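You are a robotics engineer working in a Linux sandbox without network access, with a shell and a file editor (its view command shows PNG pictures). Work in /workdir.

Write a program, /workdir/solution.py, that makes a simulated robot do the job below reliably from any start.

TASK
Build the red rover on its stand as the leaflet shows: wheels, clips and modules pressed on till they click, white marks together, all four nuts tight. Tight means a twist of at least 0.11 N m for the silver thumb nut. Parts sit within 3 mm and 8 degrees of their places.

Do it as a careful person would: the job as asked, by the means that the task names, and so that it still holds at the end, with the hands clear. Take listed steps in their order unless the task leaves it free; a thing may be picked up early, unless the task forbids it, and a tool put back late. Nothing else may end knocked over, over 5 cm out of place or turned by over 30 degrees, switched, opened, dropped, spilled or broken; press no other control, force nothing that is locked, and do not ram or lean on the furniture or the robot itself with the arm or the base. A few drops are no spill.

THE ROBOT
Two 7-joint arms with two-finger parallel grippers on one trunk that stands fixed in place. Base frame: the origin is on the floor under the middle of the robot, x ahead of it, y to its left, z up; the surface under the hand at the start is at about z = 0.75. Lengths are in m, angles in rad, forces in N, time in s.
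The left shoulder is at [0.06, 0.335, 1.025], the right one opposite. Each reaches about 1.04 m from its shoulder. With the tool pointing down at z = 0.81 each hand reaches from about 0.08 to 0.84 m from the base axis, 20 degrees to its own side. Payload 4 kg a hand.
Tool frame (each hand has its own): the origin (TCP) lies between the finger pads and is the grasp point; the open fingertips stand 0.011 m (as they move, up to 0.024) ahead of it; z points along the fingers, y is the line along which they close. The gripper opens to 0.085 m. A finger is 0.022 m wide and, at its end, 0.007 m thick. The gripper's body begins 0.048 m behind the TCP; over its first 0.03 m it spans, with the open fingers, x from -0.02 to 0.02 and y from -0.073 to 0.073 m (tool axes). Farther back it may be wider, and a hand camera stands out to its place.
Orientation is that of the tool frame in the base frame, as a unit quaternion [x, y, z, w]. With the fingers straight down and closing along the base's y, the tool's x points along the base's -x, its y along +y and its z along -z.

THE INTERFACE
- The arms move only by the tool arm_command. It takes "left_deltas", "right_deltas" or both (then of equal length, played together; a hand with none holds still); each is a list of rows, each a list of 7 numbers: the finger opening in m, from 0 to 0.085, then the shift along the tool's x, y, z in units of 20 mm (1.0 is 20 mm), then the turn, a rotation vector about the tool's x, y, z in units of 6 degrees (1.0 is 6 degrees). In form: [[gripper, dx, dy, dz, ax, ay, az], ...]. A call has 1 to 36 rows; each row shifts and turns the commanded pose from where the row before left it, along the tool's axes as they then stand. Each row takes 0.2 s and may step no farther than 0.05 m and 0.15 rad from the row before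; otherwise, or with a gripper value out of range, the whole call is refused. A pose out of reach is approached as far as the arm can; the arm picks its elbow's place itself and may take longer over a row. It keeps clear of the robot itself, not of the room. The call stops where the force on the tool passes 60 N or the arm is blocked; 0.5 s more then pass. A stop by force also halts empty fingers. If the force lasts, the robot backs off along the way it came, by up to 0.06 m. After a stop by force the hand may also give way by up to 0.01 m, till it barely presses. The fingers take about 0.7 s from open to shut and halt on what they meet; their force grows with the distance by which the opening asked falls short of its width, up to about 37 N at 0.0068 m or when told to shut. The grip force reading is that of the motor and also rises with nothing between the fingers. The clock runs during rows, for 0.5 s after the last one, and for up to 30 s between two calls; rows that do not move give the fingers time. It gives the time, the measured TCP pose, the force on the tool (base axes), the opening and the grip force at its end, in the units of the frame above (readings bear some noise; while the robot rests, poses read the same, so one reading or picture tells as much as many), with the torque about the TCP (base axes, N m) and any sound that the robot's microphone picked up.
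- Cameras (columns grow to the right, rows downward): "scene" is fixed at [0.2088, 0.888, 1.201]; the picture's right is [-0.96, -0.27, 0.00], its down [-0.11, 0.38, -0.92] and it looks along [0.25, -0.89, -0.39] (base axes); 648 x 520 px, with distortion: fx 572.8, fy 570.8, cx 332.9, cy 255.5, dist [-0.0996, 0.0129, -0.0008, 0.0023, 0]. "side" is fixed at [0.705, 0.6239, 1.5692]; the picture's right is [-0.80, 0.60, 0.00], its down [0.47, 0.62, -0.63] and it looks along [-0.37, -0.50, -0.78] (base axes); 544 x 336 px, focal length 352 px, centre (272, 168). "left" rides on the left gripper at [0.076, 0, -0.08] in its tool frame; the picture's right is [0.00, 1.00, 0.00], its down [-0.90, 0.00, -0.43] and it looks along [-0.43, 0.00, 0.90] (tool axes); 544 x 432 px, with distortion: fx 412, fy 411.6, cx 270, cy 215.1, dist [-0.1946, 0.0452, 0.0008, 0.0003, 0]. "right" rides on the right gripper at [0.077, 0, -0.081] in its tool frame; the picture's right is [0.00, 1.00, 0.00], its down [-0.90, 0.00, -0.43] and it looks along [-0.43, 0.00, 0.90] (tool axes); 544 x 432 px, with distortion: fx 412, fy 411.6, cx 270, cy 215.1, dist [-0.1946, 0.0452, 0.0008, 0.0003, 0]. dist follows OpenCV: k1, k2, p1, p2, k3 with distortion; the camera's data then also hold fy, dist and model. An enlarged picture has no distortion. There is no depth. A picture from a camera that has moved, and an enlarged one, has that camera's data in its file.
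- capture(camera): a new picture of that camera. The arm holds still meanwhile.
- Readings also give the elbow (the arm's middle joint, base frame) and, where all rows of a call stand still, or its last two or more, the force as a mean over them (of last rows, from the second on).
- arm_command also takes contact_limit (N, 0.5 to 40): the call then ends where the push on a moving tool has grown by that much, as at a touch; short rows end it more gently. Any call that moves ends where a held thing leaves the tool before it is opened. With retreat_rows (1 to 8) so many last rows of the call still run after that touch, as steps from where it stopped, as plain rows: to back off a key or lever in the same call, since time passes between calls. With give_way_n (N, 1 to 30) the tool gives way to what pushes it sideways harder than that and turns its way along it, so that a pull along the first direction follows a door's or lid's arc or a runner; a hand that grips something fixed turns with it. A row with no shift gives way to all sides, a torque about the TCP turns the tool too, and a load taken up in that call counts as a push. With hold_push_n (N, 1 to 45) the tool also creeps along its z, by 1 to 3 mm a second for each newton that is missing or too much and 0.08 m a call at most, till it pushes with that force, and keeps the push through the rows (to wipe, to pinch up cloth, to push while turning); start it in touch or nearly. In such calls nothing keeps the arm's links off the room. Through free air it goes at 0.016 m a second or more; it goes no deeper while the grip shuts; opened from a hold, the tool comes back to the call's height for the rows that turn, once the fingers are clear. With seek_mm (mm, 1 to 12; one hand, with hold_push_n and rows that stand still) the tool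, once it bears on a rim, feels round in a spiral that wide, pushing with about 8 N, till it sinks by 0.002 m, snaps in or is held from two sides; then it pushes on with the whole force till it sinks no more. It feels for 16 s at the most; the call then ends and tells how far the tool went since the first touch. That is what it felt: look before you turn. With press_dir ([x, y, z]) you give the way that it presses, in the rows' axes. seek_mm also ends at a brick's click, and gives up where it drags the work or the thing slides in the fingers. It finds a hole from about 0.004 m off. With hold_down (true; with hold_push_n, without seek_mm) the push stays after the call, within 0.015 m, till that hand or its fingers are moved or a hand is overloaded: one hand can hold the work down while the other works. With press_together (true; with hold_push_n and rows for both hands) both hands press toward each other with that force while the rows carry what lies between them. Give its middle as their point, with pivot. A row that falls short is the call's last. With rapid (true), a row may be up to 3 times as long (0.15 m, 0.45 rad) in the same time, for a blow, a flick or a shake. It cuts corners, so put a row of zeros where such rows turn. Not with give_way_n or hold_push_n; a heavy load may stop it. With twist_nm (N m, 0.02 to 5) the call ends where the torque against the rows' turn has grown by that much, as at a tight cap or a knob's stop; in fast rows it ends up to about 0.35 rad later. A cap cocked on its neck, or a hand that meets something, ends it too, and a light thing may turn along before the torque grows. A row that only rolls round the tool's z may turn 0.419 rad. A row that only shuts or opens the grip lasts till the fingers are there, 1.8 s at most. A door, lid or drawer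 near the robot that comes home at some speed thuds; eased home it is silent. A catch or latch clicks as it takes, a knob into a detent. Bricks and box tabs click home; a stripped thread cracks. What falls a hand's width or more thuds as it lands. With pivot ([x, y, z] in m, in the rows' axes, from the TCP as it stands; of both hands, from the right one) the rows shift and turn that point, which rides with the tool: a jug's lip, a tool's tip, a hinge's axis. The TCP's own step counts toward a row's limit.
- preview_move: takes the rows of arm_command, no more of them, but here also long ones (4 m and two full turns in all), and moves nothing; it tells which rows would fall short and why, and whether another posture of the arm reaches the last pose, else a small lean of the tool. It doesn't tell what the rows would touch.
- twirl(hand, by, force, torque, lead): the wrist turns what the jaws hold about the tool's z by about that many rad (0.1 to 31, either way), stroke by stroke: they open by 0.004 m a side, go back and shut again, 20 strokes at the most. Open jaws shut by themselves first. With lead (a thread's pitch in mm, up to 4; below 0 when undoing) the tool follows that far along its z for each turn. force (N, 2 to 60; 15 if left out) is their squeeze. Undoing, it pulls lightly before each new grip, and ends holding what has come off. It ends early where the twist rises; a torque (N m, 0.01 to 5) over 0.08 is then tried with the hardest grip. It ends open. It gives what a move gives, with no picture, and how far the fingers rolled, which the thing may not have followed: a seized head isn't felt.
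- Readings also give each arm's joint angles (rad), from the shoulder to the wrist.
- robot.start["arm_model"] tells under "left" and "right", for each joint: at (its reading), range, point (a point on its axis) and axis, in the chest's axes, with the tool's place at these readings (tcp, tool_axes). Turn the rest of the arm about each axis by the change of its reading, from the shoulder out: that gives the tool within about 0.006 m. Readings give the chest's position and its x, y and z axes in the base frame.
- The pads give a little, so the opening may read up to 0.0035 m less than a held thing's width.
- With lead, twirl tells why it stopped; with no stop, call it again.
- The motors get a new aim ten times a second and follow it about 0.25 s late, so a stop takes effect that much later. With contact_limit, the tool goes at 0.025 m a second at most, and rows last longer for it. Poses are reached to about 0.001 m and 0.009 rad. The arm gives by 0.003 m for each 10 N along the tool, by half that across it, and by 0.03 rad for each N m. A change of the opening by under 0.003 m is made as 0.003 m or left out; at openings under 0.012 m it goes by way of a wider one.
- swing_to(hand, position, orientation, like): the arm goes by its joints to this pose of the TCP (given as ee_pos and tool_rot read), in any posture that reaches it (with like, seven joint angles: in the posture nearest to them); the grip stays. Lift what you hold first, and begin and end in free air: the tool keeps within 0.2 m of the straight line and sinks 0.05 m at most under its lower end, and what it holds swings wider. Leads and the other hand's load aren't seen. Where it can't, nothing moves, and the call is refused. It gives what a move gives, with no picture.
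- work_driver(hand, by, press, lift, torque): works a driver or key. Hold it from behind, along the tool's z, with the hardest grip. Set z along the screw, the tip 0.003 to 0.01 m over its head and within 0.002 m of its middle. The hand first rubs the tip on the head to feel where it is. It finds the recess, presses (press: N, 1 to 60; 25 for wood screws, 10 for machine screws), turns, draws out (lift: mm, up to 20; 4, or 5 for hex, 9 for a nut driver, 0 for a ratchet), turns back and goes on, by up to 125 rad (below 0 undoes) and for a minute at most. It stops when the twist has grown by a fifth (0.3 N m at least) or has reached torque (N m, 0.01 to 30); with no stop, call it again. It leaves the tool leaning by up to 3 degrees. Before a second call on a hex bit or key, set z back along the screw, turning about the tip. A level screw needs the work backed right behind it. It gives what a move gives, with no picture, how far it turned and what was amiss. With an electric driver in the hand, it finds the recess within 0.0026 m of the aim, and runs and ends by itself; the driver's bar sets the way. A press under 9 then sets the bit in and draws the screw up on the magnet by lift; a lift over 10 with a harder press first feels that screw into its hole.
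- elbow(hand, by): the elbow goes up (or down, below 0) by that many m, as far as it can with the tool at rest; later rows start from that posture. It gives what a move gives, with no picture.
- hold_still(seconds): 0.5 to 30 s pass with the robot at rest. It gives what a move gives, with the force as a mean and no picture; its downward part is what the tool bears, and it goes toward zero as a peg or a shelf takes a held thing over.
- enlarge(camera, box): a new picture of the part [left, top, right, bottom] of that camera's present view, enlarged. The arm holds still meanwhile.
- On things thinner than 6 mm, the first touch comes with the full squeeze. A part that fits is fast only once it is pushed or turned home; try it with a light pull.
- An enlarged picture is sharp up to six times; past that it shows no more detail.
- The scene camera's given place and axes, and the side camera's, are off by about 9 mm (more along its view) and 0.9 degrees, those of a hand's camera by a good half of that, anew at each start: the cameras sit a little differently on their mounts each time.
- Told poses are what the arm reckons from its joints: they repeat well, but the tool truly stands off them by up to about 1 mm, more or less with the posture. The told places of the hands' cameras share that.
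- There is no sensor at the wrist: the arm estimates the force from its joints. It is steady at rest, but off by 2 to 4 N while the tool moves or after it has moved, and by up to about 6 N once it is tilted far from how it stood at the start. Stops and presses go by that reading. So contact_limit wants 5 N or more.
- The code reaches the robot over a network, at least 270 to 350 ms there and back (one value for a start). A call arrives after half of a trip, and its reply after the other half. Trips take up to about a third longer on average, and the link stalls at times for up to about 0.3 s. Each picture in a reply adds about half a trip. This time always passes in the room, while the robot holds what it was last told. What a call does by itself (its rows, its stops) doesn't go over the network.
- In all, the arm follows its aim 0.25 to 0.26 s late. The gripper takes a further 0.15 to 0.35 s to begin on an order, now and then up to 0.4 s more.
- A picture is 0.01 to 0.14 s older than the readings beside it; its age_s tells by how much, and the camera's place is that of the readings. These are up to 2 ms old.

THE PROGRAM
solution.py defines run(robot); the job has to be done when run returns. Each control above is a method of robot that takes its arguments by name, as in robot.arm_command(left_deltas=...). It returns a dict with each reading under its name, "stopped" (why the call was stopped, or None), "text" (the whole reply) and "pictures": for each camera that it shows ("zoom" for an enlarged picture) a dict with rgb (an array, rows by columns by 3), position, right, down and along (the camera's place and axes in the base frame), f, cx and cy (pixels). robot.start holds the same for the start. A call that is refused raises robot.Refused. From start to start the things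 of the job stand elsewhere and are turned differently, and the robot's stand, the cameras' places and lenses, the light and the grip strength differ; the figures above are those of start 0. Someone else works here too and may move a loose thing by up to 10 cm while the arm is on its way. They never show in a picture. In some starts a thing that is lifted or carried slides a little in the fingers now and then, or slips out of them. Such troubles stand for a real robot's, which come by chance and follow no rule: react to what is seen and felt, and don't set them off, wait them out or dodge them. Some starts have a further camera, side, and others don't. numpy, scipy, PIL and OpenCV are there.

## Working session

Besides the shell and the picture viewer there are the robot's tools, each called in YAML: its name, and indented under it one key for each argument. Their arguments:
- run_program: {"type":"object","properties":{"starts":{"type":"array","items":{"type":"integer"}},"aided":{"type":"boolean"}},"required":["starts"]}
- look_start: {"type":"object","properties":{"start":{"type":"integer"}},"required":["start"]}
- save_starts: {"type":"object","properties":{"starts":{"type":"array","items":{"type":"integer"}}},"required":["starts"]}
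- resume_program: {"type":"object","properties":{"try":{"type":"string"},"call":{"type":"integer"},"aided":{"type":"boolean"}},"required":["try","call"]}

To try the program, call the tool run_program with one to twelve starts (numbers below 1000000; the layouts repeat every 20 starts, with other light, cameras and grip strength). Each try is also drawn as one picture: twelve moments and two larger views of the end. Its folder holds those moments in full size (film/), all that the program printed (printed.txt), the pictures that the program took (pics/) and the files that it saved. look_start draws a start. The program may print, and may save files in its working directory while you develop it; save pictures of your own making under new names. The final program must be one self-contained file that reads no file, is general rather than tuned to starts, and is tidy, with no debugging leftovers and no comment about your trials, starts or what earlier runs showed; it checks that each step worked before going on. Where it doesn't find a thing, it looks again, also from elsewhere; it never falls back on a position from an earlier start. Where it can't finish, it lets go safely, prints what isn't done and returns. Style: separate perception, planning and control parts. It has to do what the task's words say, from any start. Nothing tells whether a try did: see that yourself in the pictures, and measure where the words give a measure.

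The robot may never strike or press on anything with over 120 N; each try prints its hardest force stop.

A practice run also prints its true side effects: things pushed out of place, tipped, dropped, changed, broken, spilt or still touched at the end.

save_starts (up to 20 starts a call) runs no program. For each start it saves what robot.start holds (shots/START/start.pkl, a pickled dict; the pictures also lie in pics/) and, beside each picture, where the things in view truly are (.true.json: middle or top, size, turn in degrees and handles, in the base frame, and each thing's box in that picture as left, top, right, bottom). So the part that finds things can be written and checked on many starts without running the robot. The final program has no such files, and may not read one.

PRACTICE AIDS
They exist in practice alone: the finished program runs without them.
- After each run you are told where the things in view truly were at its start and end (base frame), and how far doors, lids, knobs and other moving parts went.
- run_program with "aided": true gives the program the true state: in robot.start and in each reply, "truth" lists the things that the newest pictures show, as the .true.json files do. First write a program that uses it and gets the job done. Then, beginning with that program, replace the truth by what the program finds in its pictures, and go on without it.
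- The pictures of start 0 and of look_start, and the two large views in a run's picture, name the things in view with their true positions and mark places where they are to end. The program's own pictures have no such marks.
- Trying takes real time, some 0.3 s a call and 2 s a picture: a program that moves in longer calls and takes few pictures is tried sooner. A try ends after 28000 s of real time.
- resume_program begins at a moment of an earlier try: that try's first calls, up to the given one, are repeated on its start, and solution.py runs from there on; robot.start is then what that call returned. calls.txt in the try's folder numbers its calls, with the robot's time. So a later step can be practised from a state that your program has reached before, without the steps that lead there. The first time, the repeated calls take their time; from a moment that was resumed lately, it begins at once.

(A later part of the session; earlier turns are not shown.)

run_program:
  starts: [31,32,33,34,35,36,37,39,41,42,43,44]

```text
start 31: the program ran to its end; ended at 1961 s after 862 calls; force stops 0; side effects: none; picture: runs/024_start31/film.png
truly, at the start (base frame, m): gear motor middle [0.587, -0.132, 0.775], turned -151.0 degrees; gear motor middle [0.616, 0.125, 0.775], turned 77.0 degrees; rover battery middle [0.534, 0.175, 0.766], turned -131.0 degrees; deck spacer middle [0.434, 0.379, 0.776], turned -37.0 degrees; deck spacer middle [0.619, 0.25, 0.776], turned -64.0 degrees; deck spacer middle [0.535, 0.409, 0.771], turned -44.0 degrees; deck spacer middle [0.623, 0.336, 0.776], turned 152.0 degrees; rover deck middle [0.508, -0.444, 0.774], turned 134.0 degrees; drive wheel middle [0.44, -0.18, 0.766], turned -90.0 degrees; drive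 wheel middle [0.418, 0.169, 0.766], turned -30.0 degrees; motor clip middle [0.353, -0.024, 0.756], turned -8.0 degrees; motor clip middle [0.43, 0.226, 0.761], turned -88.0 degrees; silver thumb nut middle [0.681, 0.31, 0.757], turned 54.0 degrees; silver thumb nut middle [0.401, 0.284, 0.762], turned 8.0 degrees; silver thumb nut middle [0.494, 0.443, 0.757], turned -117.0 degrees; silver thumb nut middle [0.504, 0.262, 0.762], turned 21.0 degrees
truly, at the end (base frame, m): gear motor middle [0.546, -0.087, 0.792], turned -180.0 degrees; gear motor middle [0.546, 0.026, 0.792], turned 180.0 degrees; rover battery middle [0.49, -0.03, 0.792], turned 180.0 degrees; deck spacer middle [0.427, 0.017, 0.802], turned -6.0 degrees; deck spacer middle [0.599, 0.018, 0.802], turned -110.0 degrees; deck spacer middle [0.599, -0.079, 0.802], turned -120.0 degrees; deck spacer middle [0.427, -0.079, 0.802], turned 94.0 degrees; rover deck middle [0.512, -0.031, 0.835], turned -180.0 degrees; drive wheel middle [0.567, -0.107, 0.791], turned -3.0 degrees; drive wheel middle [0.567, 0.047, 0.792], turned 0.0 degrees; motor clip middle [0.548, -0.076, 0.795], turned -180.0 degrees; motor clip middle [0.548, 0.016, 0.795], turned 179.0 degrees; silver thumb nut middle [0.426, -0.079, 0.839], turned -22.0 degrees; silver thumb nut middle [0.598, -0.078, 0.839], turned -79.0 degrees; silver thumb nut middle [0.426, 0.017, 0.839], turned 109.0 degrees; silver thumb nut middle [0.598, 0.018, 0.839], turned 51.0 degrees
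Trying again: the motor has left the fingers.
Trying again: the clip has left the fingers.
Trying again: the battery has left the fingers.
Trying again: the battery has left the fingers.
Trying again: swing_to was refused for the right arm: it found no way there; nothing moved.
Trying again: swing_to was refused for the right arm: it found no way there; nothing moved.
Trying again: swing_to was refused for the right arm: it found no way there; nothing moved.
Trying again: swing_to was refused for the right arm: it found no way there; nothing moved.
Trying again: the spacer is not where it was.
The rover is built.

start 32: the program ran to its end; ended at 2635 s after 820 calls; force stops 0; side effects: none; picture: runs/024_start32/film.png
truly, at the start (base frame, m): gear motor middle [0.512, -0.203, 0.775], turned 127.0 degrees; gear motor middle [0.549, 0.031, 0.775], turned 7.0 degrees; rover battery middle [0.519, 0.108, 0.766], turned -92.0 degrees; deck spacer middle [0.496, 0.29, 0.776], turned 3.0 degrees; deck spacer middle [0.459, 0.318, 0.776], turned 21.0 degrees; deck spacer middle [0.517, 0.327, 0.776], turned -134.0 degrees; deck spacer middle [0.551, 0.188, 0.776], turned -64.0 degrees; rover deck middle [0.459, -0.496, 0.774], turned 122.0 degrees; drive wheel middle [0.39, -0.201, 0.766], turned 48.0 degrees; drive wheel middle [0.433, 0.173, 0.766], turned 100.0 degrees; motor clip middle [0.298, -0.375, 0.756], turned -23.0 degrees; motor clip middle [0.565, -0.197, 0.761], turned -22.0 degrees; silver thumb nut middle [0.67, 0.184, 0.757], turned 142.0 degrees; silver thumb nut middle [0.619, 0.323, 0.757], turned -175.0 degrees; silver thumb nut middle [0.331, 0.284, 0.762], turned -104.0 degrees; silver thumb nut middle [0.421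, 0.357, 0.757], turned 77.0 degrees
truly, at the end (base frame, m): gear motor middle [0.495, -0.126, 0.804], turned 180.0 degrees; gear motor middle [0.495, -0.025, 0.792], turned -180.0 degrees; rover battery middle [0.52, 0.107, 0.766], turned -92.0 degrees; deck spacer middle [0.497, 0.289, 0.776], turned 3.0 degrees; deck spacer middle [0.46, 0.317, 0.776], turned 21.0 degrees; deck spacer middle [0.518, 0.326, 0.776], turned -134.0 degrees; deck spacer middle [0.552, 0.187, 0.776], turned -64.0 degrees; rover deck middle [0.46, -0.497, 0.774], turned 122.0 degrees; drive wheel middle [0.519, -0.213, 0.766], turned 150.0 degrees; drive wheel middle [0.434, 0.172, 0.766], turned 100.0 degrees; motor clip middle [0.497, -0.035, 0.795], turned 0.0 degrees; motor clip middle [0.497, -0.114, 0.799], turned 180.0 degrees; silver thumb nut middle [0.67, 0.184, 0.757], turned 142.0 degrees; silver thumb nut middle [0.619, 0.323, 0.757], turned -175.0 degrees; silver thumb nut middle [0.332, 0.283, 0.762], turned -104.0 degrees; silver thumb nut middle [0.421, 0.357, 0.757], turned 77.0 degrees
Trying again: the motor has left the fingers.
Trying again: the clip has left the fingers.
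Trying again: the wheel has left the fingers.
Trying again: the wheel would not go in.
Trying again: the clip is not where it was.
Trying again: the clip is not where it was.
Trying again: the clip is not where it was.
Trying again: no way was found to fit the clip.
Trying again: no way was found to fit the clip.
Trying again: the clip is not where it was.
Trying again: no way was found to fit the clip.
Trying again: no way was found to fit the clip.
Trying again: no way was found to fit the clip.
Trying again: no way was found to fit the clip.
Trying again: no way was found to fit the clip.
Giving up: the clip could not be fitted.
Not fitted: clip, wheel, wheel, line sensor, battery, spacer, spacer, spacer, spacer, deck, nut, nut, nut, nut, beacon, sonar, controller.

start 33: the program ran to its end; ended at 1958 s after 809 calls; force stops 0; side effects: none; picture: runs/024_start33/film.png
truly, at the start (base frame, m): gear motor middle [0.495, -0.242, 0.775], turned -90.0 degrees; gear motor middle [0.499, 0.137, 0.775], turned -122.0 degrees; rover battery middle [0.412, 0.149, 0.766], turned 154.0 degrees; deck spacer middle [0.381, 0.356, 0.771], turned -171.0 degrees; deck spacer middle [0.448, 0.329, 0.776], turned 120.0 degrees; deck spacer middle [0.288, 0.396, 0.771], turned 5.0 degrees; deck spacer middle [0.281, 0.184, 0.776], turned -126.0 degrees; rover deck middle [0.347, -0.487, 0.775], turned -75.0 degrees; drive wheel middle [0.335, -0.254, 0.766], turned 180.0 degrees; drive wheel middle [0.313, 0.05, 0.766], turned -129.0 degrees; motor clip middle [0.524, 0.014, 0.761], turned -7.0 degrees; motor clip middle [0.454, 0.073, 0.761], turned -141.0 degrees; silver thumb nut middle [0.352, 0.304, 0.762], turned 156.0 degrees; silver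 thumb nut middle [0.491, 0.325, 0.762], turned 174.0 degrees; silver thumb nut middle [0.261, 0.277, 0.759], turned -95.0 degrees; silver thumb nut middle [0.531, 0.302, 0.762], turned -150.0 degrees
truly, at the end (base frame, m): gear motor middle [0.445, -0.023, 0.792], turned -180.0 degrees; gear motor middle [0.445, -0.136, 0.792], turned -180.0 degrees; rover battery middle [0.39, -0.08, 0.792], turned 0.0 degrees; deck spacer middle [0.498, -0.127, 0.802], turned 151.0 degrees; deck spacer middle [0.326, -0.032, 0.802], turned 45.0 degrees; deck spacer middle [0.497, -0.031, 0.802], turned 154.0 degrees; deck spacer middle [0.326, -0.128, 0.802], turned 55.0 degrees; rover deck middle [0.411, -0.079, 0.835], turned -180.0 degrees; drive wheel middle [0.466, -0.003, 0.791], turned -2.0 degrees; drive wheel middle [0.467, -0.157, 0.791], turned 1.0 degrees; motor clip middle [0.447, -0.126, 0.795], turned 0.0 degrees; motor clip middle [0.447, -0.034, 0.795], turned -180.0 degrees; silver thumb nut middle [0.497, -0.032, 0.839], turned 99.0 degrees; silver thumb nut middle [0.325, -0.032, 0.839], turned -7.0 degrees; silver thumb nut middle [0.497, -0.128, 0.839], turned -169.0 degrees; silver thumb nut middle [0.325, -0.128, 0.839], turned 151.0 degrees
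Trying again: the motor has left the fingers.
Trying again: the motor is not where it was.
Trying again: the clip has left the fingers.
Trying again: the clip has left the fingers.
Trying again: the battery has left the fingers.
Trying again: the spacer has left the fingers.
Trying again: the controller is not where it was.
The rover is built.

start 34: the program ran to its end; ended at 1570 s after 688 calls; force stops 0; side effects: none; picture: runs/024_start34/film.png
truly, at the start (base frame, m): gear motor middle [0.601, -0.324, 0.775], turned 93.0 degrees; gear motor middle [0.554, -0.061, 0.775], turned -99.0 degrees; rover battery middle [0.492, 0.053, 0.766], turned -123.0 degrees; deck spacer middle [0.632, 0.207, 0.776], turned 58.0 degrees; deck spacer middle [0.399, 0.214, 0.776], turned -44.0 degrees; deck spacer middle [0.669, 0.19, 0.771], turned 126.0 degrees; deck spacer middle [0.6, 0.105, 0.776], turned -59.0 degrees; rover deck middle [0.517, -0.559, 0.778], turned -88.0 degrees; drive wheel middle [0.441, -0.317, 0.766], turned -157.0 degrees; drive wheel middle [0.432, -0.044, 0.766], turned -117.0 degrees; motor clip middle [0.601, -0.266, 0.761], turned 81.0 degrees; motor clip middle [0.353, 0.073, 0.756], turned 1.0 degrees; silver thumb nut middle [0.395, 0.287, 0.757], turned -136.0 degrees; silver thumb nut middle [0.519, 0.225, 0.762], turned 81.0 degrees; silver thumb nut middle [0.422, 0.163, 0.762], turned -145.0 degrees; silver thumb nut middle [0.569, 0.204, 0.762], turned -40.0 degrees
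truly, at the end (base frame, m): gear motor middle [0.546, -0.125, 0.792], turned 180.0 degrees; gear motor middle [0.546, -0.237, 0.792], turned -180.0 degrees; rover battery middle [0.49, -0.181, 0.792], turned -180.0 degrees; deck spacer middle [0.599, -0.133, 0.802], turned 86.0 degrees; deck spacer middle [0.427, -0.229, 0.802], turned -14.0 degrees; deck spacer middle [0.426, -0.133, 0.802], turned 38.0 degrees; deck spacer middle [0.598, -0.229, 0.802], turned -17.0 degrees; rover deck middle [0.513, -0.181, 0.835], turned 180.0 degrees; drive wheel middle [0.567, -0.258, 0.791], turned -1.0 degrees; drive wheel middle [0.568, -0.104, 0.791], turned -175.0 degrees; motor clip middle [0.548, -0.227, 0.795], turned -179.0 degrees; motor clip middle [0.548, -0.135, 0.795], turned 180.0 degrees; silver thumb nut middle [0.426, -0.229, 0.839], turned -17.0 degrees; silver thumb nut middle [0.598, -0.229, 0.839], turned 8.0 degrees; silver thumb nut middle [0.598, -0.133, 0.839], turned 95.0 degrees; silver thumb nut middle [0.426, -0.133, 0.839], turned -161.0 degrees
Trying again: the clip has left the fingers.
Trying again: the spacer has left the fingers.
Trying again: the controller is not where it was.
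The rover is built.

start 35: the program ran to its end; ended at 1956 s after 736 calls; force stops 0; side effects: none; picture: runs/024_start35/film.png
truly, at the start (base frame, m): gear motor middle [0.357, -0.103, 0.77], turned 90.0 degrees; gear motor middle [0.596, 0.063, 0.775], turned -171.0 degrees; rover battery middle [0.515, 0.035, 0.766], turned 180.0 degrees; deck spacer middle [0.668, 0.182, 0.771], turned -85.0 degrees; deck spacer middle [0.392, 0.183, 0.776], turned -108.0 degrees; deck spacer middle [0.626, 0.187, 0.776], turned -136.0 degrees; deck spacer middle [0.544, 0.196, 0.776], turned -161.0 degrees; rover deck middle [0.44, -0.554, 0.778], turned 159.0 degrees; drive wheel middle [0.44, -0.33, 0.766], turned -90.0 degrees; drive wheel middle [0.44, -0.03, 0.766], turned -90.0 degrees; motor clip middle [0.651, -0.41, 0.766], turned 72.0 degrees; motor clip middle [0.347, 0.051, 0.756], turned -155.0 degrees; silver thumb nut middle [0.501, 0.312, 0.757], turned -67.0 degrees; silver thumb nut middle [0.39, 0.221, 0.762], turned 8.0 degrees; silver thumb nut middle [0.588, 0.256, 0.757], turned -127.0 degrees; silver thumb nut middle [0.485, 0.259, 0.757], turned 87.0 degrees
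truly, at the end (base frame, m): gear motor middle [0.543, -0.22, 0.797], turned -178.0 degrees; gear motor middle [0.54, -0.333, 0.797], turned -178.0 degrees; rover battery middle [0.515, 0.034, 0.766], turned 180.0 degrees; deck spacer middle [0.668, 0.182, 0.771], turned -85.0 degrees; deck spacer middle [0.392, 0.183, 0.776], turned -108.0 degrees; deck spacer middle [0.626, 0.186, 0.776], turned -136.0 degrees; deck spacer middle [0.544, 0.195, 0.776], turned -161.0 degrees; rover deck middle [0.44, -0.555, 0.778], turned 159.0 degrees; drive wheel middle [0.44, -0.33, 0.766], turned -90.0 degrees; drive wheel middle [0.439, -0.028, 0.766], turned -94.0 degrees; motor clip middle [0.541, -0.139, 0.769], turned 0.0 degrees; motor clip middle [0.445, -0.285, 0.802], turned 92.0 degrees; silver thumb nut middle [0.501, 0.312, 0.757], turned -67.0 degrees; silver thumb nut middle [0.39, 0.221, 0.762], turned 8.0 degrees; silver thumb nut middle [0.588, 0.256, 0.757], turned -127.0 degrees; silver thumb nut middle [0.485, 0.259, 0.757], turned 87.0 degrees
Trying again: the motor has left the fingers.
Trying again: the motor has left the fingers.
Trying again: the motor has left the fingers.
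Trying again: the clip has left the fingers.
Trying again: the clip would not go in.
Trying again: the clip would not go in.
Trying again: the clip has left the fingers.
Trying again: the clip did not click.
Trying again: the clip is not where it was.
Trying again: the clip has left the fingers.
Trying again: the clip did not click.
Trying again: the clip would not go in.
Trying again: the clip is not where it was.
Trying again: the clip is not where it was.
Trying again: the clip is not where it was.
Trying again: the clip did not click.
CRASH ast):
  File "solution.py", line 2661, in run
    try: _run(SPY)
         ~~~~^^^^^
  File "solution.py", line 2536, in run
    builder.build()
    ~~~~~~~~~~~~~^^
  File "solution.py", line 2385, in build
    self.report(setback)
    ~~~~~~~~~~~^^^^^^^^^
  File "solution.py", line 2626, in report
    if self.fails >= FAILS: raise SystemExit
                            ^^^^^^^^^^^^^^^^
SystemExit

start 36: the program ran to its end; ended at 2424 s after 926 calls; force stops 0; side effects: none; picture: runs/024_start36/film.png
truly, at the start (base frame, m): gear motor middle [0.599, -0.366, 0.775], turned -16.0 degrees; gear motor middle [0.593, -0.051, 0.775], turned 46.0 degrees; rover battery middle [0.567, 0.057, 0.766], turned -34.0 degrees; deck spacer middle [0.624, 0.215, 0.776], turned -2.0 degrees; deck spacer middle [0.492, 0.18, 0.776], turned 29.0 degrees; deck spacer middle [0.55, 0.292, 0.771], turned -26.0 degrees; deck spacer middle [0.686, 0.117, 0.771], turned 84.0 degrees; rover deck middle [0.583, -0.574, 0.776], turned -14.0 degrees; drive wheel middle [0.454, -0.296, 0.766], turned -45.0 degrees; drive wheel middle [0.44, -0.03, 0.766], turned -90.0 degrees; motor clip middle [0.446, -0.411, 0.761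], turned 11.0 degrees; motor clip middle [0.351, 0.026, 0.756], turned -94.0 degrees; silver thumb nut middle [0.568, 0.139, 0.762], turned -32.0 degrees; silver thumb nut middle [0.361, 0.274, 0.757], turned 104.0 degrees; silver thumb nut middle [0.362, 0.191, 0.759], turned 65.0 degrees; silver thumb nut middle [0.383, 0.116, 0.762], turned 17.0 degrees
truly, at the end (base frame, m): gear motor middle [0.561, -0.237, 0.795], turned 180.0 degrees; gear motor middle [0.561, -0.124, 0.795], turned 179.0 degrees; rover battery middle [0.569, 0.056, 0.766], turned -34.0 degrees; deck spacer middle [0.627, 0.214, 0.776], turned -2.0 degrees; deck spacer middle [0.495, 0.179, 0.776], turned 29.0 degrees; deck spacer middle [0.55, 0.292, 0.771], turned -26.0 degrees; deck spacer middle [0.686, 0.117, 0.771], turned 84.0 degrees; rover deck middle [0.585, -0.577, 0.775], turned -16.0 degrees; drive wheel middle [0.456, -0.297, 0.766], turned -45.0 degrees; drive wheel middle [0.442, -0.031, 0.766], turned -90.0 degrees; motor clip middle [0.585, -0.341, 0.769], turned -90.0 degrees; motor clip middle [0.579, -0.093, 0.761], turned 165.0 degrees; silver thumb nut middle [0.57, 0.138, 0.762], turned -32.0 degrees; silver thumb nut middle [0.361, 0.274, 0.757], turned 104.0 degrees; silver thumb nut middle [0.362, 0.191, 0.759], turned 65.0 degrees; silver thumb nut middle [0.385, 0.115, 0.762], turned 17.0 degrees
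Trying again: the motor has left the fingers.
Trying again: the clip would not go in.
Trying again: the clip is not where it was.
Trying again: the clip would not go in.
Trying again: the clip would not go in.
Trying again: the clip has left the fingers.
Trying again: the clip would not go in.
Trying again: the clip would not go in.
Trying again: the clip would not go in.
Trying again: the clip would not go in.
Trying again: the clip is not where it was.
Trying again: the clip has left the fingers.
Trying again: the clip did not click.
Trying again: the clip is not where it was.
Trying again: the clip has left the fingers.
Giving up: the clip could not be fitted.
Not fitted: clip, clip, wheel, wheel, line sensor, battery, spacer, spacer, spacer, spacer, deck, nut, nut, nut, nut, beacon, sonar, controller.

start 37: the program ran to its end; ended at 1861 s after 788 calls; force stops 0; side effects: none; picture: runs/024_start37/film.png
truly, at the start (base frame, m): gear motor middle [0.495, -0.341, 0.775], turned -90.0 degrees; gear motor middle [0.498, 0.01, 0.775], turned -36.0 degrees; rover battery middle [0.415, 0.035, 0.766], turned -180.0 degrees; deck spacer middle [0.288, 0.179, 0.776], turned 178.0 degrees; deck spacer middle [0.284, 0.082, 0.776], turned -25.0 degrees; deck spacer middle [0.492, 0.225, 0.776], turned -139.0 degrees; deck spacer middle [0.654, 0.203, 0.771], turned 109.0 degrees; rover deck middle [0.394, -0.599, 0.772], turned -1.0 degrees; drive wheel middle [0.34, -0.33, 0.766], turned -90.0 degrees; drive wheel middle [0.326, -0.028, 0.766], turned -11.0 degrees; motor clip middle [0.467, -0.284, 0.761], turned 52.0 degrees; motor clip middle [0.519, -0.047, 0.761], turned 47.0 degrees; silver thumb nut middle [0.281, 0.251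, 0.757], turned -39.0 degrees; silver thumb nut middle [0.427, 0.149, 0.762], turned -71.0 degrees; silver thumb nut middle [0.493, 0.178, 0.762], turned 65.0 degrees; silver thumb nut middle [0.359, 0.173, 0.762], turned -70.0 degrees
truly, at the end (base frame, m): gear motor middle [0.445, -0.237, 0.792], turned 180.0 degrees; gear motor middle [0.446, -0.125, 0.792], turned 180.0 degrees; rover battery middle [0.389, -0.181, 0.792], turned 180.0 degrees; deck spacer middle [0.326, -0.133, 0.802], turned -49.0 degrees; deck spacer middle [0.326, -0.229, 0.802], turned -43.0 degrees; deck spacer middle [0.498, -0.229, 0.802], turned -18.0 degrees; deck spacer middle [0.498, -0.133, 0.802], turned 23.0 degrees; rover deck middle [0.413, -0.182, 0.835], turned 180.0 degrees; drive wheel middle [0.466, -0.258, 0.791], turned -6.0 degrees; drive wheel middle [0.467, -0.104, 0.791], turned 176.0 degrees; motor clip middle [0.448, -0.227, 0.795], turned -180.0 degrees; motor clip middle [0.448, -0.135, 0.795], turned 0.0 degrees; silver thumb nut middle [0.326, -0.229, 0.839], turned -178.0 degrees; silver thumb nut middle [0.498, -0.133, 0.839], turned -10.0 degrees; silver thumb nut middle [0.498, -0.229, 0.839], turned 124.0 degrees; silver thumb nut middle [0.326, -0.133, 0.839], turned -67.0 degrees
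Trying again: the motor has left the fingers.
Trying again: the motor has left the fingers.
Trying again: the clip has left the fingers.
Trying again: the battery has left the fingers.
Trying again: the spacer has left the fingers.
Trying again: the spacer has left the fingers.
Trying again: the deck is not where it was.
Trying again: the deck has left the fingers.
The rover is built.

start 39: the program ran to its end; ended at 1455 s after 562 calls; force stops 0; side effects: none; picture: runs/024_start39/film.png
truly, at the start (base frame, m): gear motor middle [0.495, -0.192, 0.775], turned -90.0 degrees; gear motor middle [0.506, 0.123, 0.775], turned 156.0 degrees; rover battery middle [0.464, 0.199, 0.766], turned 81.0 degrees; deck spacer middle [0.459, 0.327, 0.776], turned -139.0 degrees; deck spacer middle [0.41, 0.231, 0.776], turned -161.0 degrees; deck spacer middle [0.258, 0.388, 0.771], turned -24.0 degrees; deck spacer middle [0.418, 0.284, 0.776], turned 29.0 degrees; rover deck middle [0.483, -0.415, 0.777], turned -144.0 degrees; drive wheel middle [0.327, -0.165, 0.766], turned 18.0 degrees; drive wheel middle [0.337, 0.085, 0.766], turned 168.0 degrees; motor clip middle [0.553, -0.039, 0.766], turned 119.0 degrees; motor clip middle [0.53, 0.181, 0.761], turned -72.0 degrees; silver thumb nut middle [0.409, 0.376, 0.762], turned -127.0 degrees; silver thumb nut middle [0.367, 0.231, 0.762], turned -66.0 degrees; silver thumb nut middle [0.344, 0.354, 0.762], turned 108.0 degrees; silver thumb nut middle [0.62, 0.228, 0.757], turned 162.0 degrees
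truly, at the end (base frame, m): gear motor middle [0.444, -0.087, 0.792], turned 180.0 degrees; gear motor middle [0.444, 0.026, 0.792], turned -180.0 degrees; rover battery middle [0.464, 0.199, 0.766], turned 81.0 degrees; deck spacer middle [0.459, 0.327, 0.776], turned -139.0 degrees; deck spacer middle [0.41, 0.231, 0.776], turned -161.0 degrees; deck spacer middle [0.258, 0.388, 0.771], turned -24.0 degrees; deck spacer middle [0.418, 0.284, 0.776], turned 29.0 degrees; rover deck middle [0.483, -0.415, 0.777], turned -144.0 degrees; drive wheel middle [0.327, -0.165, 0.766], turned 18.0 degrees; drive wheel middle [0.337, 0.085, 0.766], turned 168.0 degrees; motor clip middle [0.447, 0.015, 0.795], turned -180.0 degrees; motor clip middle [0.405, 0.494, 0.763], turned -1.0 degrees; silver thumb nut middle [0.409, 0.376, 0.762], turned -127.0 degrees; silver thumb nut middle [0.367, 0.231, 0.762], turned -66.0 degrees; silver thumb nut middle [0.344, 0.354, 0.762], turned 108.0 degrees; silver thumb nut middle [0.62, 0.228, 0.757], turned 162.0 degrees
Trying again: the motor could not be gripped.
Trying again: the motor has left the fingers.
Trying again: the clip has left the fingers.
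Trying again: the clip did not click.
Trying again: the clip has left the fingers.
Trying again: the clip is not where it was.
Trying again: the clip could not be gripped.
Trying again: the clip could not be gripped.
Trying again: the clip could not be gripped.
Trying again: the clip could not be gripped.
Trying again: the clip could not be gripped.
Trying again: the clip could not be gripped.
Trying again: the clip could not be gripped.
Trying again: the clip would not go in.
Giving up: the clip could not be fitted.
Not fitted: clip, wheel, wheel, line sensor, battery, spacer, spacer, spacer, spacer, deck, nut, nut, nut, nut, beacon, sonar, controller.

start 41: the program ran to its end; ended at 1751 s after 750 calls; force stops 0; side effects: none; picture: runs/024_start41/film.png
truly, at the start (base frame, m): gear motor middle [0.544, -0.196, 0.775], turned -18.0 degrees; gear motor middle [0.547, 0.126, 0.775], turned 2.0 degrees; rover battery middle [0.465, 0.185, 0.766], turned 180.0 degrees; deck spacer middle [0.394, 0.252, 0.776], turned -180.0 degrees; deck spacer middle [0.377, 0.3, 0.776], turned -19.0 degrees; deck spacer middle [0.347, 0.363, 0.776], turned -79.0 degrees; deck spacer middle [0.489, 0.246, 0.776], turned -144.0 degrees; rover deck middle [0.421, -0.414, 0.777], turned -77.0 degrees; drive wheel middle [0.365, -0.148, 0.766], turned 174.0 degrees; drive wheel middle [0.423, 0.103, 0.766], turned 17.0 degrees; motor clip middle [0.391, -0.269, 0.761], turned 14.0 degrees; motor clip middle [0.566, 0.2, 0.761], turned 25.0 degrees; silver thumb nut middle [0.521, 0.361, 0.762], turned -43.0 degrees; silver thumb nut middle [0.577, 0.351, 0.762], turned -173.0 degrees; silver thumb nut middle [0.641, 0.271, 0.757], turned 47.0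 degrees; silver thumb nut middle [0.405, 0.422, 0.757], turned 90.0 degrees
truly, at the end (base frame, m): gear motor middle [0.496, -0.086, 0.792], turned 180.0 degrees; gear motor middle [0.495, 0.027, 0.792], turned 180.0 degrees; rover battery middle [0.44, -0.03, 0.792], turned 0.0 degrees; deck spacer middle [0.548, -0.077, 0.802], turned 1.0 degrees; deck spacer middle [0.376, -0.077, 0.802], turned 108.0 degrees; deck spacer middle [0.376, 0.019, 0.802], turned -14.0 degrees; deck spacer middle [0.548, 0.019, 0.802], turned -5.0 degrees; rover deck middle [0.462, -0.029, 0.835], turned 180.0 degrees; drive wheel middle [0.517, -0.107, 0.791], turned 1.0 degrees; drive wheel middle [0.517, 0.048, 0.791], turned 175.0 degrees; motor clip middle [0.498, 0.017, 0.795], turned 180.0 degrees; motor clip middle [0.498, -0.075, 0.795], turned 180.0 degrees; silver thumb nut middle [0.376, 0.019, 0.839], turned 90.0 degrees; silver thumb nut middle [0.548, -0.077, 0.839], turned 75.0 degrees; silver thumb nut middle [0.376, -0.077, 0.839], turned -103.0 degrees; silver thumb nut middle [0.548, 0.019, 0.839], turned -73.0 degrees
Trying again: the spacer has left the fingers.
Trying again: the spacer has left the fingers.
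Trying again: the spacer has left the fingers.
Trying again: the spacer has left the fingers.
Trying again: the nut has left the fingers.
Trying again: the controller has left the fingers.
The rover is built.

start 42: the program ran to its end; ended at 1922 s after 781 calls; force stops 0; side effects: none; picture: runs/024_start42/film.png
truly, at the start (base frame, m): gear motor middle [0.545, -0.242, 0.775], turned -90.0 degrees; gear motor middle [0.522, 0.079, 0.775], turned -19.0 degrees; rover battery middle [0.522, 0.167, 0.766], turned -78.0 degrees; deck spacer middle [0.341, 0.248, 0.776], turned -179.0 degrees; deck spacer middle [0.367, 0.214, 0.776], turned 13.0 degrees; deck spacer middle [0.455, 0.358, 0.771], turned -55.0 degrees; deck spacer middle [0.427, 0.205, 0.776], turned -55.0 degrees; rover deck middle [0.388, -0.428, 0.779], turned 1.0 degrees; drive wheel middle [0.375, -0.238, 0.766], turned -147.0 degrees; drive wheel middle [0.42, 0.07, 0.766], turned -13.0 degrees; motor clip middle [0.476, -0.195, 0.761], turned -82.0 degrees; motor clip middle [0.579, 0.005, 0.761], turned -171.0 degrees; silver thumb nut middle [0.699, 0.179, 0.757], turned -97.0 degrees; silver thumb nut middle [0.46, 0.402, 0.757], turned -149.0 degrees; silver thumb nut middle [0.327, 0.357, 0.757], turned -161.0 degrees; silver thumb nut middle [0.439, 0.246, 0.762], turned 39.0 degrees
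truly, at the end (base frame, m): gear motor middle [0.495, -0.136, 0.792], turned 180.0 degrees; gear motor middle [0.496, -0.023, 0.792], turned -180.0 degrees; rover battery middle [0.44, -0.08, 0.792], turned 0.0 degrees; deck spacer middle [0.376, -0.127, 0.802], turned -83.0 degrees; deck spacer middle [0.548, -0.127, 0.802], turned 118.0 degrees; deck spacer middle [0.548, -0.031, 0.802], turned 95.0 degrees; deck spacer middle [0.376, -0.032, 0.802], turned -82.0 degrees; rover deck middle [0.463, -0.079, 0.835], turned 180.0 degrees; drive wheel middle [0.517, -0.157, 0.791], turned 3.0 degrees; drive wheel middle [0.517, -0.002, 0.791], turned 179.0 degrees; motor clip middle [0.498, -0.034, 0.795], turned -180.0 degrees; motor clip middle [0.498, -0.126, 0.795], turned -180.0 degrees; silver thumb nut middle [0.376, -0.031, 0.839], turned 150.0 degrees; silver thumb nut middle [0.548, -0.032, 0.839], turned -86.0 degrees; silver thumb nut middle [0.376, -0.127, 0.839], turned -12.0 degrees; silver thumb nut middle [0.548, -0.128, 0.839], turned 140.0 degrees
Trying again: the line sensor has left the fingers.
Trying again: the deck is not where it was.
Trying again: the nut has left the fingers.
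Trying again: the nut has left the fingers.
Trying again: the nut has left the fingers.
Trying again: the controller has left the fingers.
The rover is built.

start 43: the program ran to its end; ended at 3085 s after 1083 calls; force stops 0; side effects: none; picture: runs/024_start43/film.png
truly, at the start (base frame, m): gear motor middle [0.546, -0.21, 0.775], turned 35.0 degrees; gear motor middle [0.562, 0.111, 0.775], turned 9.0 degrees; rover battery middle [0.537, 0.216, 0.766], turned -74.0 degrees; deck spacer middle [0.607, 0.385, 0.771], turned 62.0 degrees; deck spacer middle [0.667, 0.29, 0.771], turned -21.0 degrees; deck spacer middle [0.709, 0.23, 0.771], turned 145.0 degrees; deck spacer middle [0.35, 0.424, 0.771], turned 79.0 degrees; rover deck middle [0.486, -0.431, 0.775], turned 153.0 degrees; drive wheel middle [0.39, -0.18, 0.766], turned -90.0 degrees; drive wheel middle [0.415, 0.134, 0.766], turned 2.0 degrees; motor clip middle [0.318, 0.059, 0.766], turned -70.0 degrees; motor clip middle [0.498, 0.127, 0.761], turned 121.0 degrees; silver thumb nut middle [0.458, 0.347, 0.762], turned 116.0 degrees; silver thumb nut middle [0.53, 0.37, 0.762], turned -127.0 degrees; silver thumb nut middle [0.483, 0.296, 0.762], turned -170.0 degrees; silver thumb nut middle [0.442, 0.247, 0.762], turned -41.0 degrees
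truly, at the end (base frame, m): gear motor middle [0.496, 0.027, 0.792], turned -180.0 degrees; gear motor middle [0.496, -0.086, 0.792], turned -180.0 degrees; rover battery middle [0.44, -0.029, 0.792], turned 0.0 degrees; deck spacer middle [0.377, 0.019, 0.802], turned 125.0 degrees; deck spacer middle [0.549, -0.077, 0.802], turned -143.0 degrees; deck spacer middle [0.549, 0.019, 0.802], turned 23.0 degrees; deck spacer middle [0.377, -0.077, 0.802], turned 8.0 degrees; rover deck middle [0.462, -0.028, 0.835], turned 180.0 degrees; drive wheel middle [0.517, 0.048, 0.792], turned -179.0 degrees; drive wheel middle [0.517, -0.106, 0.791], turned -180.0 degrees; motor clip middle [0.498, 0.017, 0.795], turned -1.0 degrees; motor clip middle [0.498, -0.075, 0.795], turned -180.0 degrees; silver thumb nut middle [0.376, 0.019, 0.839], turned 49.0 degrees; silver thumb nut middle [0.548, 0.019, 0.839], turned 24.0 degrees; silver thumb nut middle [0.469, 0.326, 0.766], turned 151.0 degrees; silver thumb nut middle [0.548, -0.077, 0.839], turned 76.0 degrees
Trying again: the motor has left the fingers.
Trying again: the motor has left the fingers.
Trying again: the spacer has left the fingers.
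Trying again: the spacer has left the fingers.
Trying again: the deck has left the fingers.
Trying again: the nut is not where it was.
Trying again: the nut could not be gripped.
Trying again: the nut has left the fingers.
Trying again: the nut is not where it was.
Trying again: the nut is not where it was.
Trying again: the nut is not where it was.
Trying again: the nut is not where it was.
Trying again: the nut is not where it was.
Trying again: the nut is not where it was.
Trying again: the nut is not where it was.
Trying again: the nut is not where it was.
CRASH ast):
  File "solution.py", line 2661, in run
    try: _run(SPY)
         ~~~~^^^^^
  File "solution.py", line 2536, in run
    builder.build()
    ~~~~~~~~~~~~~^^
  File "solution.py", line 2385, in build
    self.report(setback)
    ~~~~~~~~~~~^^^^^^^^^
  File "solution.py", line 2626, in report
    if self.fails >= FAILS: raise SystemExit
                            ^^^^^^^^^^^^^^^^
SystemExit

start 44: the program ran to its end; ended at 1736 s after 755 calls; force stops 0; side effects: none; picture: runs/024_start44/film.png
truly, at the start (base frame, m): gear motor middle [0.487, -0.122, 0.775], turned -123.0 degrees; gear motor middle [0.437, 0.134, 0.775], turned -93.0 degrees; rover battery middle [0.321, 0.247, 0.766], turned -148.0 degrees; deck spacer middle [0.413, 0.278, 0.776], turned -13.0 degrees; deck spacer middle [0.455, 0.482, 0.771], turned -23.0 degrees; deck spacer middle [0.512, 0.429, 0.776], turned 58.0 degrees; deck spacer middle [0.605, 0.342, 0.771], turned 98.0 degrees; rover deck middle [0.433, -0.407, 0.773], turned 137.0 degrees; drive wheel middle [0.34, -0.13, 0.766], turned -90.0 degrees; drive wheel middle [0.504, 0.236, 0.766], turned -149.0 degrees; motor clip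 middle [0.273, -0.023, 0.766], turned 99.0 degrees; motor clip middle [0.426, 0.204, 0.761], turned 129.0 degrees; silver thumb nut middle [0.325, 0.378, 0.762], turned -165.0 degrees; silver thumb nut middle [0.28, 0.458, 0.757], turned 174.0 degrees; silver thumb nut middle [0.408, 0.418, 0.762], turned -154.0 degrees; silver thumb nut middle [0.521, 0.329, 0.762], turned -68.0 degrees
truly, at the end (base frame, m): gear motor middle [0.445, -0.036, 0.792], turned 180.0 degrees; gear motor middle [0.445, 0.077, 0.792], turned -180.0 degrees; rover battery middle [0.39, 0.021, 0.792], turned 180.0 degrees; deck spacer middle [0.326, 0.069, 0.802], turned -98.0 degrees; deck spacer middle [0.498, 0.069, 0.802], turned -125.0 degrees; deck spacer middle [0.498, -0.027, 0.802], turned -17.0 degrees; deck spacer middle [0.326, -0.027, 0.802], turned 159.0 degrees; rover deck middle [0.411, 0.022, 0.835], turned 180.0 degrees; drive wheel middle [0.467, 0.098, 0.791], turned -179.0 degrees; drive wheel middle [0.467, -0.056, 0.791], turned -1.0 degrees; motor clip middle [0.447, 0.067, 0.795], turned -180.0 degrees; motor clip middle [0.447, -0.025, 0.795], turned 180.0 degrees; silver thumb nut middle [0.325, -0.027, 0.839], turned -123.0 degrees; silver thumb nut middle [0.325, 0.069, 0.839], turned 144.0 degrees; silver thumb nut middle [0.497, -0.027, 0.839], turned 70.0 degrees; silver thumb nut middle [0.497, 0.069, 0.839], turned -114.0 degrees
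Trying again: the clip has left the fingers.
Trying again: the spacer has left the fingers.
Trying again: the spacer is not where it was.
Trying again: the nut could not be gripped.
The rover is built.
```

```bash
cd /workdir
for r in 35 36; do echo "--- $r"; grep "===\|##\|find \|FIT\|inspect\|TRAY\|sight\|heard" runs/024_start$r/log.txt | tail -n +12 | sed -E 's/ +/ /g' | cut -c1-170 | head -60; done
```

```text
--- 35
=== motor seat [-33.5 -46. 11.2] L cost 4.6 w65 open[77. 70.] 30v>60^ from [ 357.1 -102.2 759.4] to [ 543.7 -134.2 791.7] (2s)
 sight motor 0.61 [-0.6 -0.6 0.2 -0.5 0.1 6.6]
 FIT motor True missing 0.7 off [0.4 0.1 0.7]
 inspect motor 0.51 [ 0.2 -0.2 0.3 -5.8 -3.6 -3.2]
=== motor STAGE L cost 6.1 w65 open[77. 73.] 45^>45v from [596.3 62.3 764.7] to [475.6 119.9 766.3] (3s)
 sight motor 0.55 [-0.3 0.1 -0. -0.2 0.1 0.7]
=== motor seat [-33.5 46. 11.2] R cost 0.7 w19 open[31. 27.] 0>0 from [476. 120. 766.4] to [ 543.6 -226.2 791.7] (0s)
 sight motor 0.69 [-0.4 -0.2 -0. 1.7 -5.7 -3.3]
## Trying again: the motor has left the fingers.
 inspect motor 0.00 [0. 0. 0. 0. 0. 0.]
 find motor near | 0.36 [475. 116. 774.7] up[-0. 0. 1.] 2s
 find motor any near | 0.62 [475.1 125.1 766.2] up[ 0. -1. 0.] 3s
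=== motor seat [-33.5 46. 11.2] R cost 0.7 w19 open[31. 27.] 0>0 from [475.3 115.1 766.2] to [ 543.6 -226.2 791.7] (0s)
 sight motor 0.70 [-0.2 0.1 0.1 0.1 0. 3.9]
## DROP motor lift [475.1 124.8 828.1]
## Trying again: the motor has left the fingers.
 inspect motor 0.00 [0. 0. 0. 0. 0. 0.]
 find motor near | 0.36 [475.7 113.3 774.7] up[-0. 0. 1.] 3s
 find motor any near | 0.64 [475.1 122.2 766.2] up[ 0. -1. 0.] 3s
=== motor seat [-33.5 46. 11.2] R cost 0.7 w19 open[31. 27.] 0>0 from [475.4 112.2 766.2] to [ 543.6 -226.2 791.7] (0s)
 sight motor 0.71 [-0.2 0.1 0.2 -0. -0.1 4.3]
## DROP motor lift [474.3 121.9 828.1]
## Trying again: the motor has left the fingers.
 inspect motor 0.00 [0. 0. 0. 0. 0. 0.]
 find motor near | 0.34 [475.6 113. 774.7] up[-0. 0. 1.] 2s
 find motor any near | 0.63 [474.8 121.7 766.2] up[ 0. -1. 0.] 3s
=== motor seat [-33.5 46. 11.2] R cost 0.7 w19 open[31. 27.] 0>0 from [475.3 111.7 766.2] to [ 543.6 -226.2 791.7] (0s)
 sight motor 0.71 [-0.2 -0. 0.1 -0.1 -0.1 3.9]
 FIT motor True missing 0.7 off [ 0.6 -0.5 0.7]
 inspect motor 0.67 [ 0.1 -0.3 0.1 0. 1.4 -4.5]
=== clip seat [-36. -46. 0.] R cost 1.3 w26 open[37.6 33.6] 13>0 from [ 647.8 -409.2 753.4] to [ 546.2 -134.2 780.5] (1s)
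 sight clip 0.70 [ 0.4 -0.1 -0.4 -1.3 -28.2 0.8]
206 arm_c R x6 op0 d[0. 0. 0.] t526 p[ 546.2 -134.8 815. ] F[-1.9 1.9 21.7] w25.7 g47 {'hold_push_n': 22.0, 'press_dir': [-0.19, 0.08, 0.98]} heard: snap
 FIT clip True missing 0.6 off [-0.5 -0.4 0.6]
 inspect clip 0.69 [-0.4 -0.1 0.3 2. -4.3 3.9]
=== clip STAGE L cost 7.5 w26 open[37.6 33.6] 30v>60^ from [360.4 56.7 756. ] to [475.6 129.9 755.1] (2s)
 sight clip 0.70 [-0.8 -0.3 0.1 -0. 0. 6.3]
## DROP clip mid [421.2 85.2 796.2]
## Trying again: the clip has left the fingers.
 inspect clip 0.00 [0. 0. 0. 0. 0. 0.]
 find clip near | 0.64 [425. 80.9 761. ] up[ 1. 0. -0.] 1s
=== clip seat [-36. 46. 0.] L cost 6.6 w26 open[37.6 33.6] 45^>45v from [417.8 92.9 761. ] to [ 546.1 -226.2 780.5] (0s)
 sight clip 0.68 [ 0.1 0. 0.2 0. -0.2 2.2]
 FIT clip False missing -9.1 off [-2.2 0.5 -9.1]
 FIT clip False missing -6.8 off [-0.7 0.1 -6.8]
 FIT clip False missing -6.9 off [-0.7 0.5 -6.9]
 FIT clip False missing -6.9 off [-0.9 0.3 -6.9]
## Trying again: the clip would not go in.
 inspect clip 0.00 [0. 0. 0. 0. 0. 0.]
 find clip near | 0.63 [426.9 78.4 761. ] up[ 1. 0. -0.] 1s
=== clip seat [-36. 46. 0.] L cost 6.7 w26 open[37.6 33.6] 45^>45v from [419.9 90.6 761. ] to [ 546.1 -226.2 780.5] (0s)
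 sight clip 0.66 [-0. 0.5 0.2 0.1 -0.3 8.8]
 FIT clip False missing 4.9 off [-0.8 -2.1 4.9]
 FIT clip False missing -1.2 off [-2. -3.4 -1.2]
 FIT clip False missing 5.5 off [-1.5 2.2 5.5]
 FIT clip False missing -5.3 off [-2.5 -1.7 -5.3]
## DROP clip mid [556.9 -22.1 838.8]
## Trying again: the clip would not go in.
 inspect clip 0.07 [-0.4 0.1 -0.1 -0.9 -2. -0.5]
 find clip near | 0.66 [565.3 13.7 761. ] up[ 1. -0. -0.] 1s
--- 36
=== motor seat [-33.5 46. 11.2] R cost 4.2 w65 open[77. 70.] 30^>60v from [ 598.6 -366.3 764.5] to [ 543.2 -226.2 791.4] (1s)
 sight motor 0.59 [-0.1 0.2 -0.1 0. -0.2 -1. ]
## DROP motor end [ 543.3 -235.8 833.9]
## Trying again: the motor has left the fingers.
 inspect motor 0.10 [-0.9 0.4 -0.6 -6.3 -1.1 6.5]
 inspect motor 0.31 [ 0.2 0.3 0.6 -5.7 -4.9 -9. ]
 find motor near 0s
 find motor any near 0s
 find motor any near ROVER | 0.47 [ 543.6 -237.2 798.1] up[-0. -0.9 0.4] 57s
=== motor seat [-33.5 46. 11.2] R cost 1.7 w19 open[31. 27.] 24>0 from [ 543.8 -228.1 794.1] to [ 543.2 -226.2 791.4] (1s)
 sight motor 0.59 [-0.3 0.3 0.5 3.8 -8.2 5.8]
 FIT motor True missing 0.2 off [ 0. -0.1 0.2]
 inspect motor 0.56 [-0.5 -0.2 0.4 -4.5 -0. -0.3]
=== motor seat [-33.5 -46. 11.2] R cost 4.7 w65 open[77. 70.] 45^>45v from [593.2 -50.7 764.2] to [ 543.3 -134.2 791.4] (0s)
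 sight motor 0.54 [-0.2 -0.7 0.1 -0.3 -0.8 3.7]
 FIT motor True missing 0.0 off [ 0.4 -0. 0. ]
 inspect motor 0.48 [ 0.4 -0. 0.5 -3.3 -5. 1.2]
=== clip seat [-36. -46. 0.] R cost 6.2 w26 open[37.6 33.6] 45^>45v from [ 431.6 -414.1 761.1] to [ 545.8 -134.2 780.2] (1s)
 sight clip 0.43 [ 0.2 -0.2 -0.3 -0. 0.4 -1.2]
 FIT clip False missing -8.1 off [-1.7 -0. -8.1]
 FIT clip False missing 12.2 off [ 1.7 2. 12.2]
 FIT clip False missing 8.9 off [-3.7 6. 8.9]
 FIT clip False missing 10.1 off [-1.6 1.2 10.1]
## Trying again: the clip would not go in.
=== clip seat [-36. -46. 0.] R cost 6.2 w26 open[37.6 33.6] 45^>45v from [ 431.8 -414.6 760.1] to [ 545.8 -134.2 780.2] (0s)
 sight clip 0.25 [ 4.2 0.9 0.7 3.7 -3.3 -2.8]
## Trying again: the clip is not where it was.
 inspect clip 0.00 [-0. -0. -0. 0.1 -0.1 0. ]
 inspect clip 0.09 [-0.7 0.2 -0.2 -2.8 -6.5 -2.5]
 find clip near | 0.49 [ 453.8 -409.6 760.7] up[ 1. -0. -0.] 1s
=== clip seat [-36. -46. 0.] R cost 6.3 w26 open[37.6 33.6] 45^>45v from [ 440.2 -412.7 760.7] to [ 545.8 -134.2 780.2] (0s)
 sight clip 0.45 [ 0.1 0.2 0.2 0. -0.3 2.1]
 FIT clip False missing 19.9 off [-0.6 2.4 19.9]
 FIT clip False missing 20.3 off [-0.3 2.4 20.3]
 FIT clip False missing 19.7 off [-1.2 1.2 19.7]
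 FIT clip False missing 19.2 off [-1.5 0.1 19.2]
## Trying again: the clip would not go in.
=== clip STAGE R cost 6.4 w26 open[37.6 33.6] 30v>60^ from [ 440.2 -412.3 760.8] to [454.8 69.8 754.8] (3s)
 sight clip 0.67 [-2.5 -0.9 0. 0.6 -2.3 14.6]
=== clip seat [-36. -46. 0.] R cost 0.8 w26 open[37.6 33.6] 0>0 from [454.4 69.8 754.6] to [ 545.8 -134.2 780.2] (1s)
 sight clip 0.63 [ 0.1 -0.6 0.2 -3.6 -0.9 -1.4]
 FIT clip False missing 21.0 off [ 0.4 1.4 21. ]
 FIT clip False missing 19.8 off [-1.1 2.5 19.8]
 FIT clip False missing 19.7 off [ 0.9 2.9 19.7]
 FIT clip False missing 19.0 off [-1.7 5.5 19. ]
## Trying again: the clip would not go in.
=== clip seat [-36. -46. 0.] R cost 0.8 w26 open[37.6 33.6] 0>0 from [454.7 69.4 754.8] to [ 545.8 -134.2 780.2] (0s)
 sight clip 0.69 [0.1 0.1 0. 0.9 4.2 5.1]
## DROP clip lift [454.8 69.3 848.7]
## Trying again: the clip has left the fingers.
 inspect clip 0.08 [ 0.8 -0.3 0.1 2. 7. -3.2]
 inspect clip 0.00 [0. 0. 0. 0. 0. 0.]
 find clip near | 0.56 [455. 69.9 768.7] up[-0. -0. 1.] 2s
=== clip seat [-36. -46. 0.] R cost 0.8 w26 open[37.6 33.6] 0>0 from [455. 69.9 754.7] to [ 545.8 -134.2 780.2] (0s)
 sight clip 0.69 [ 0.1 -0. 0.1 0. 0. 8.2]
 FIT clip False missing 20.0 off [-0.4 1.9 20. ]
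 FIT clip False missing 19.5 off [-3.5 5.6 19.5]
 FIT clip False missing 19.0 off [ 0.3 2.7 19. ]
 FIT clip False missing 18.8 off [-0.8 1. 18.8]
## Trying again: the clip would not go in.
```

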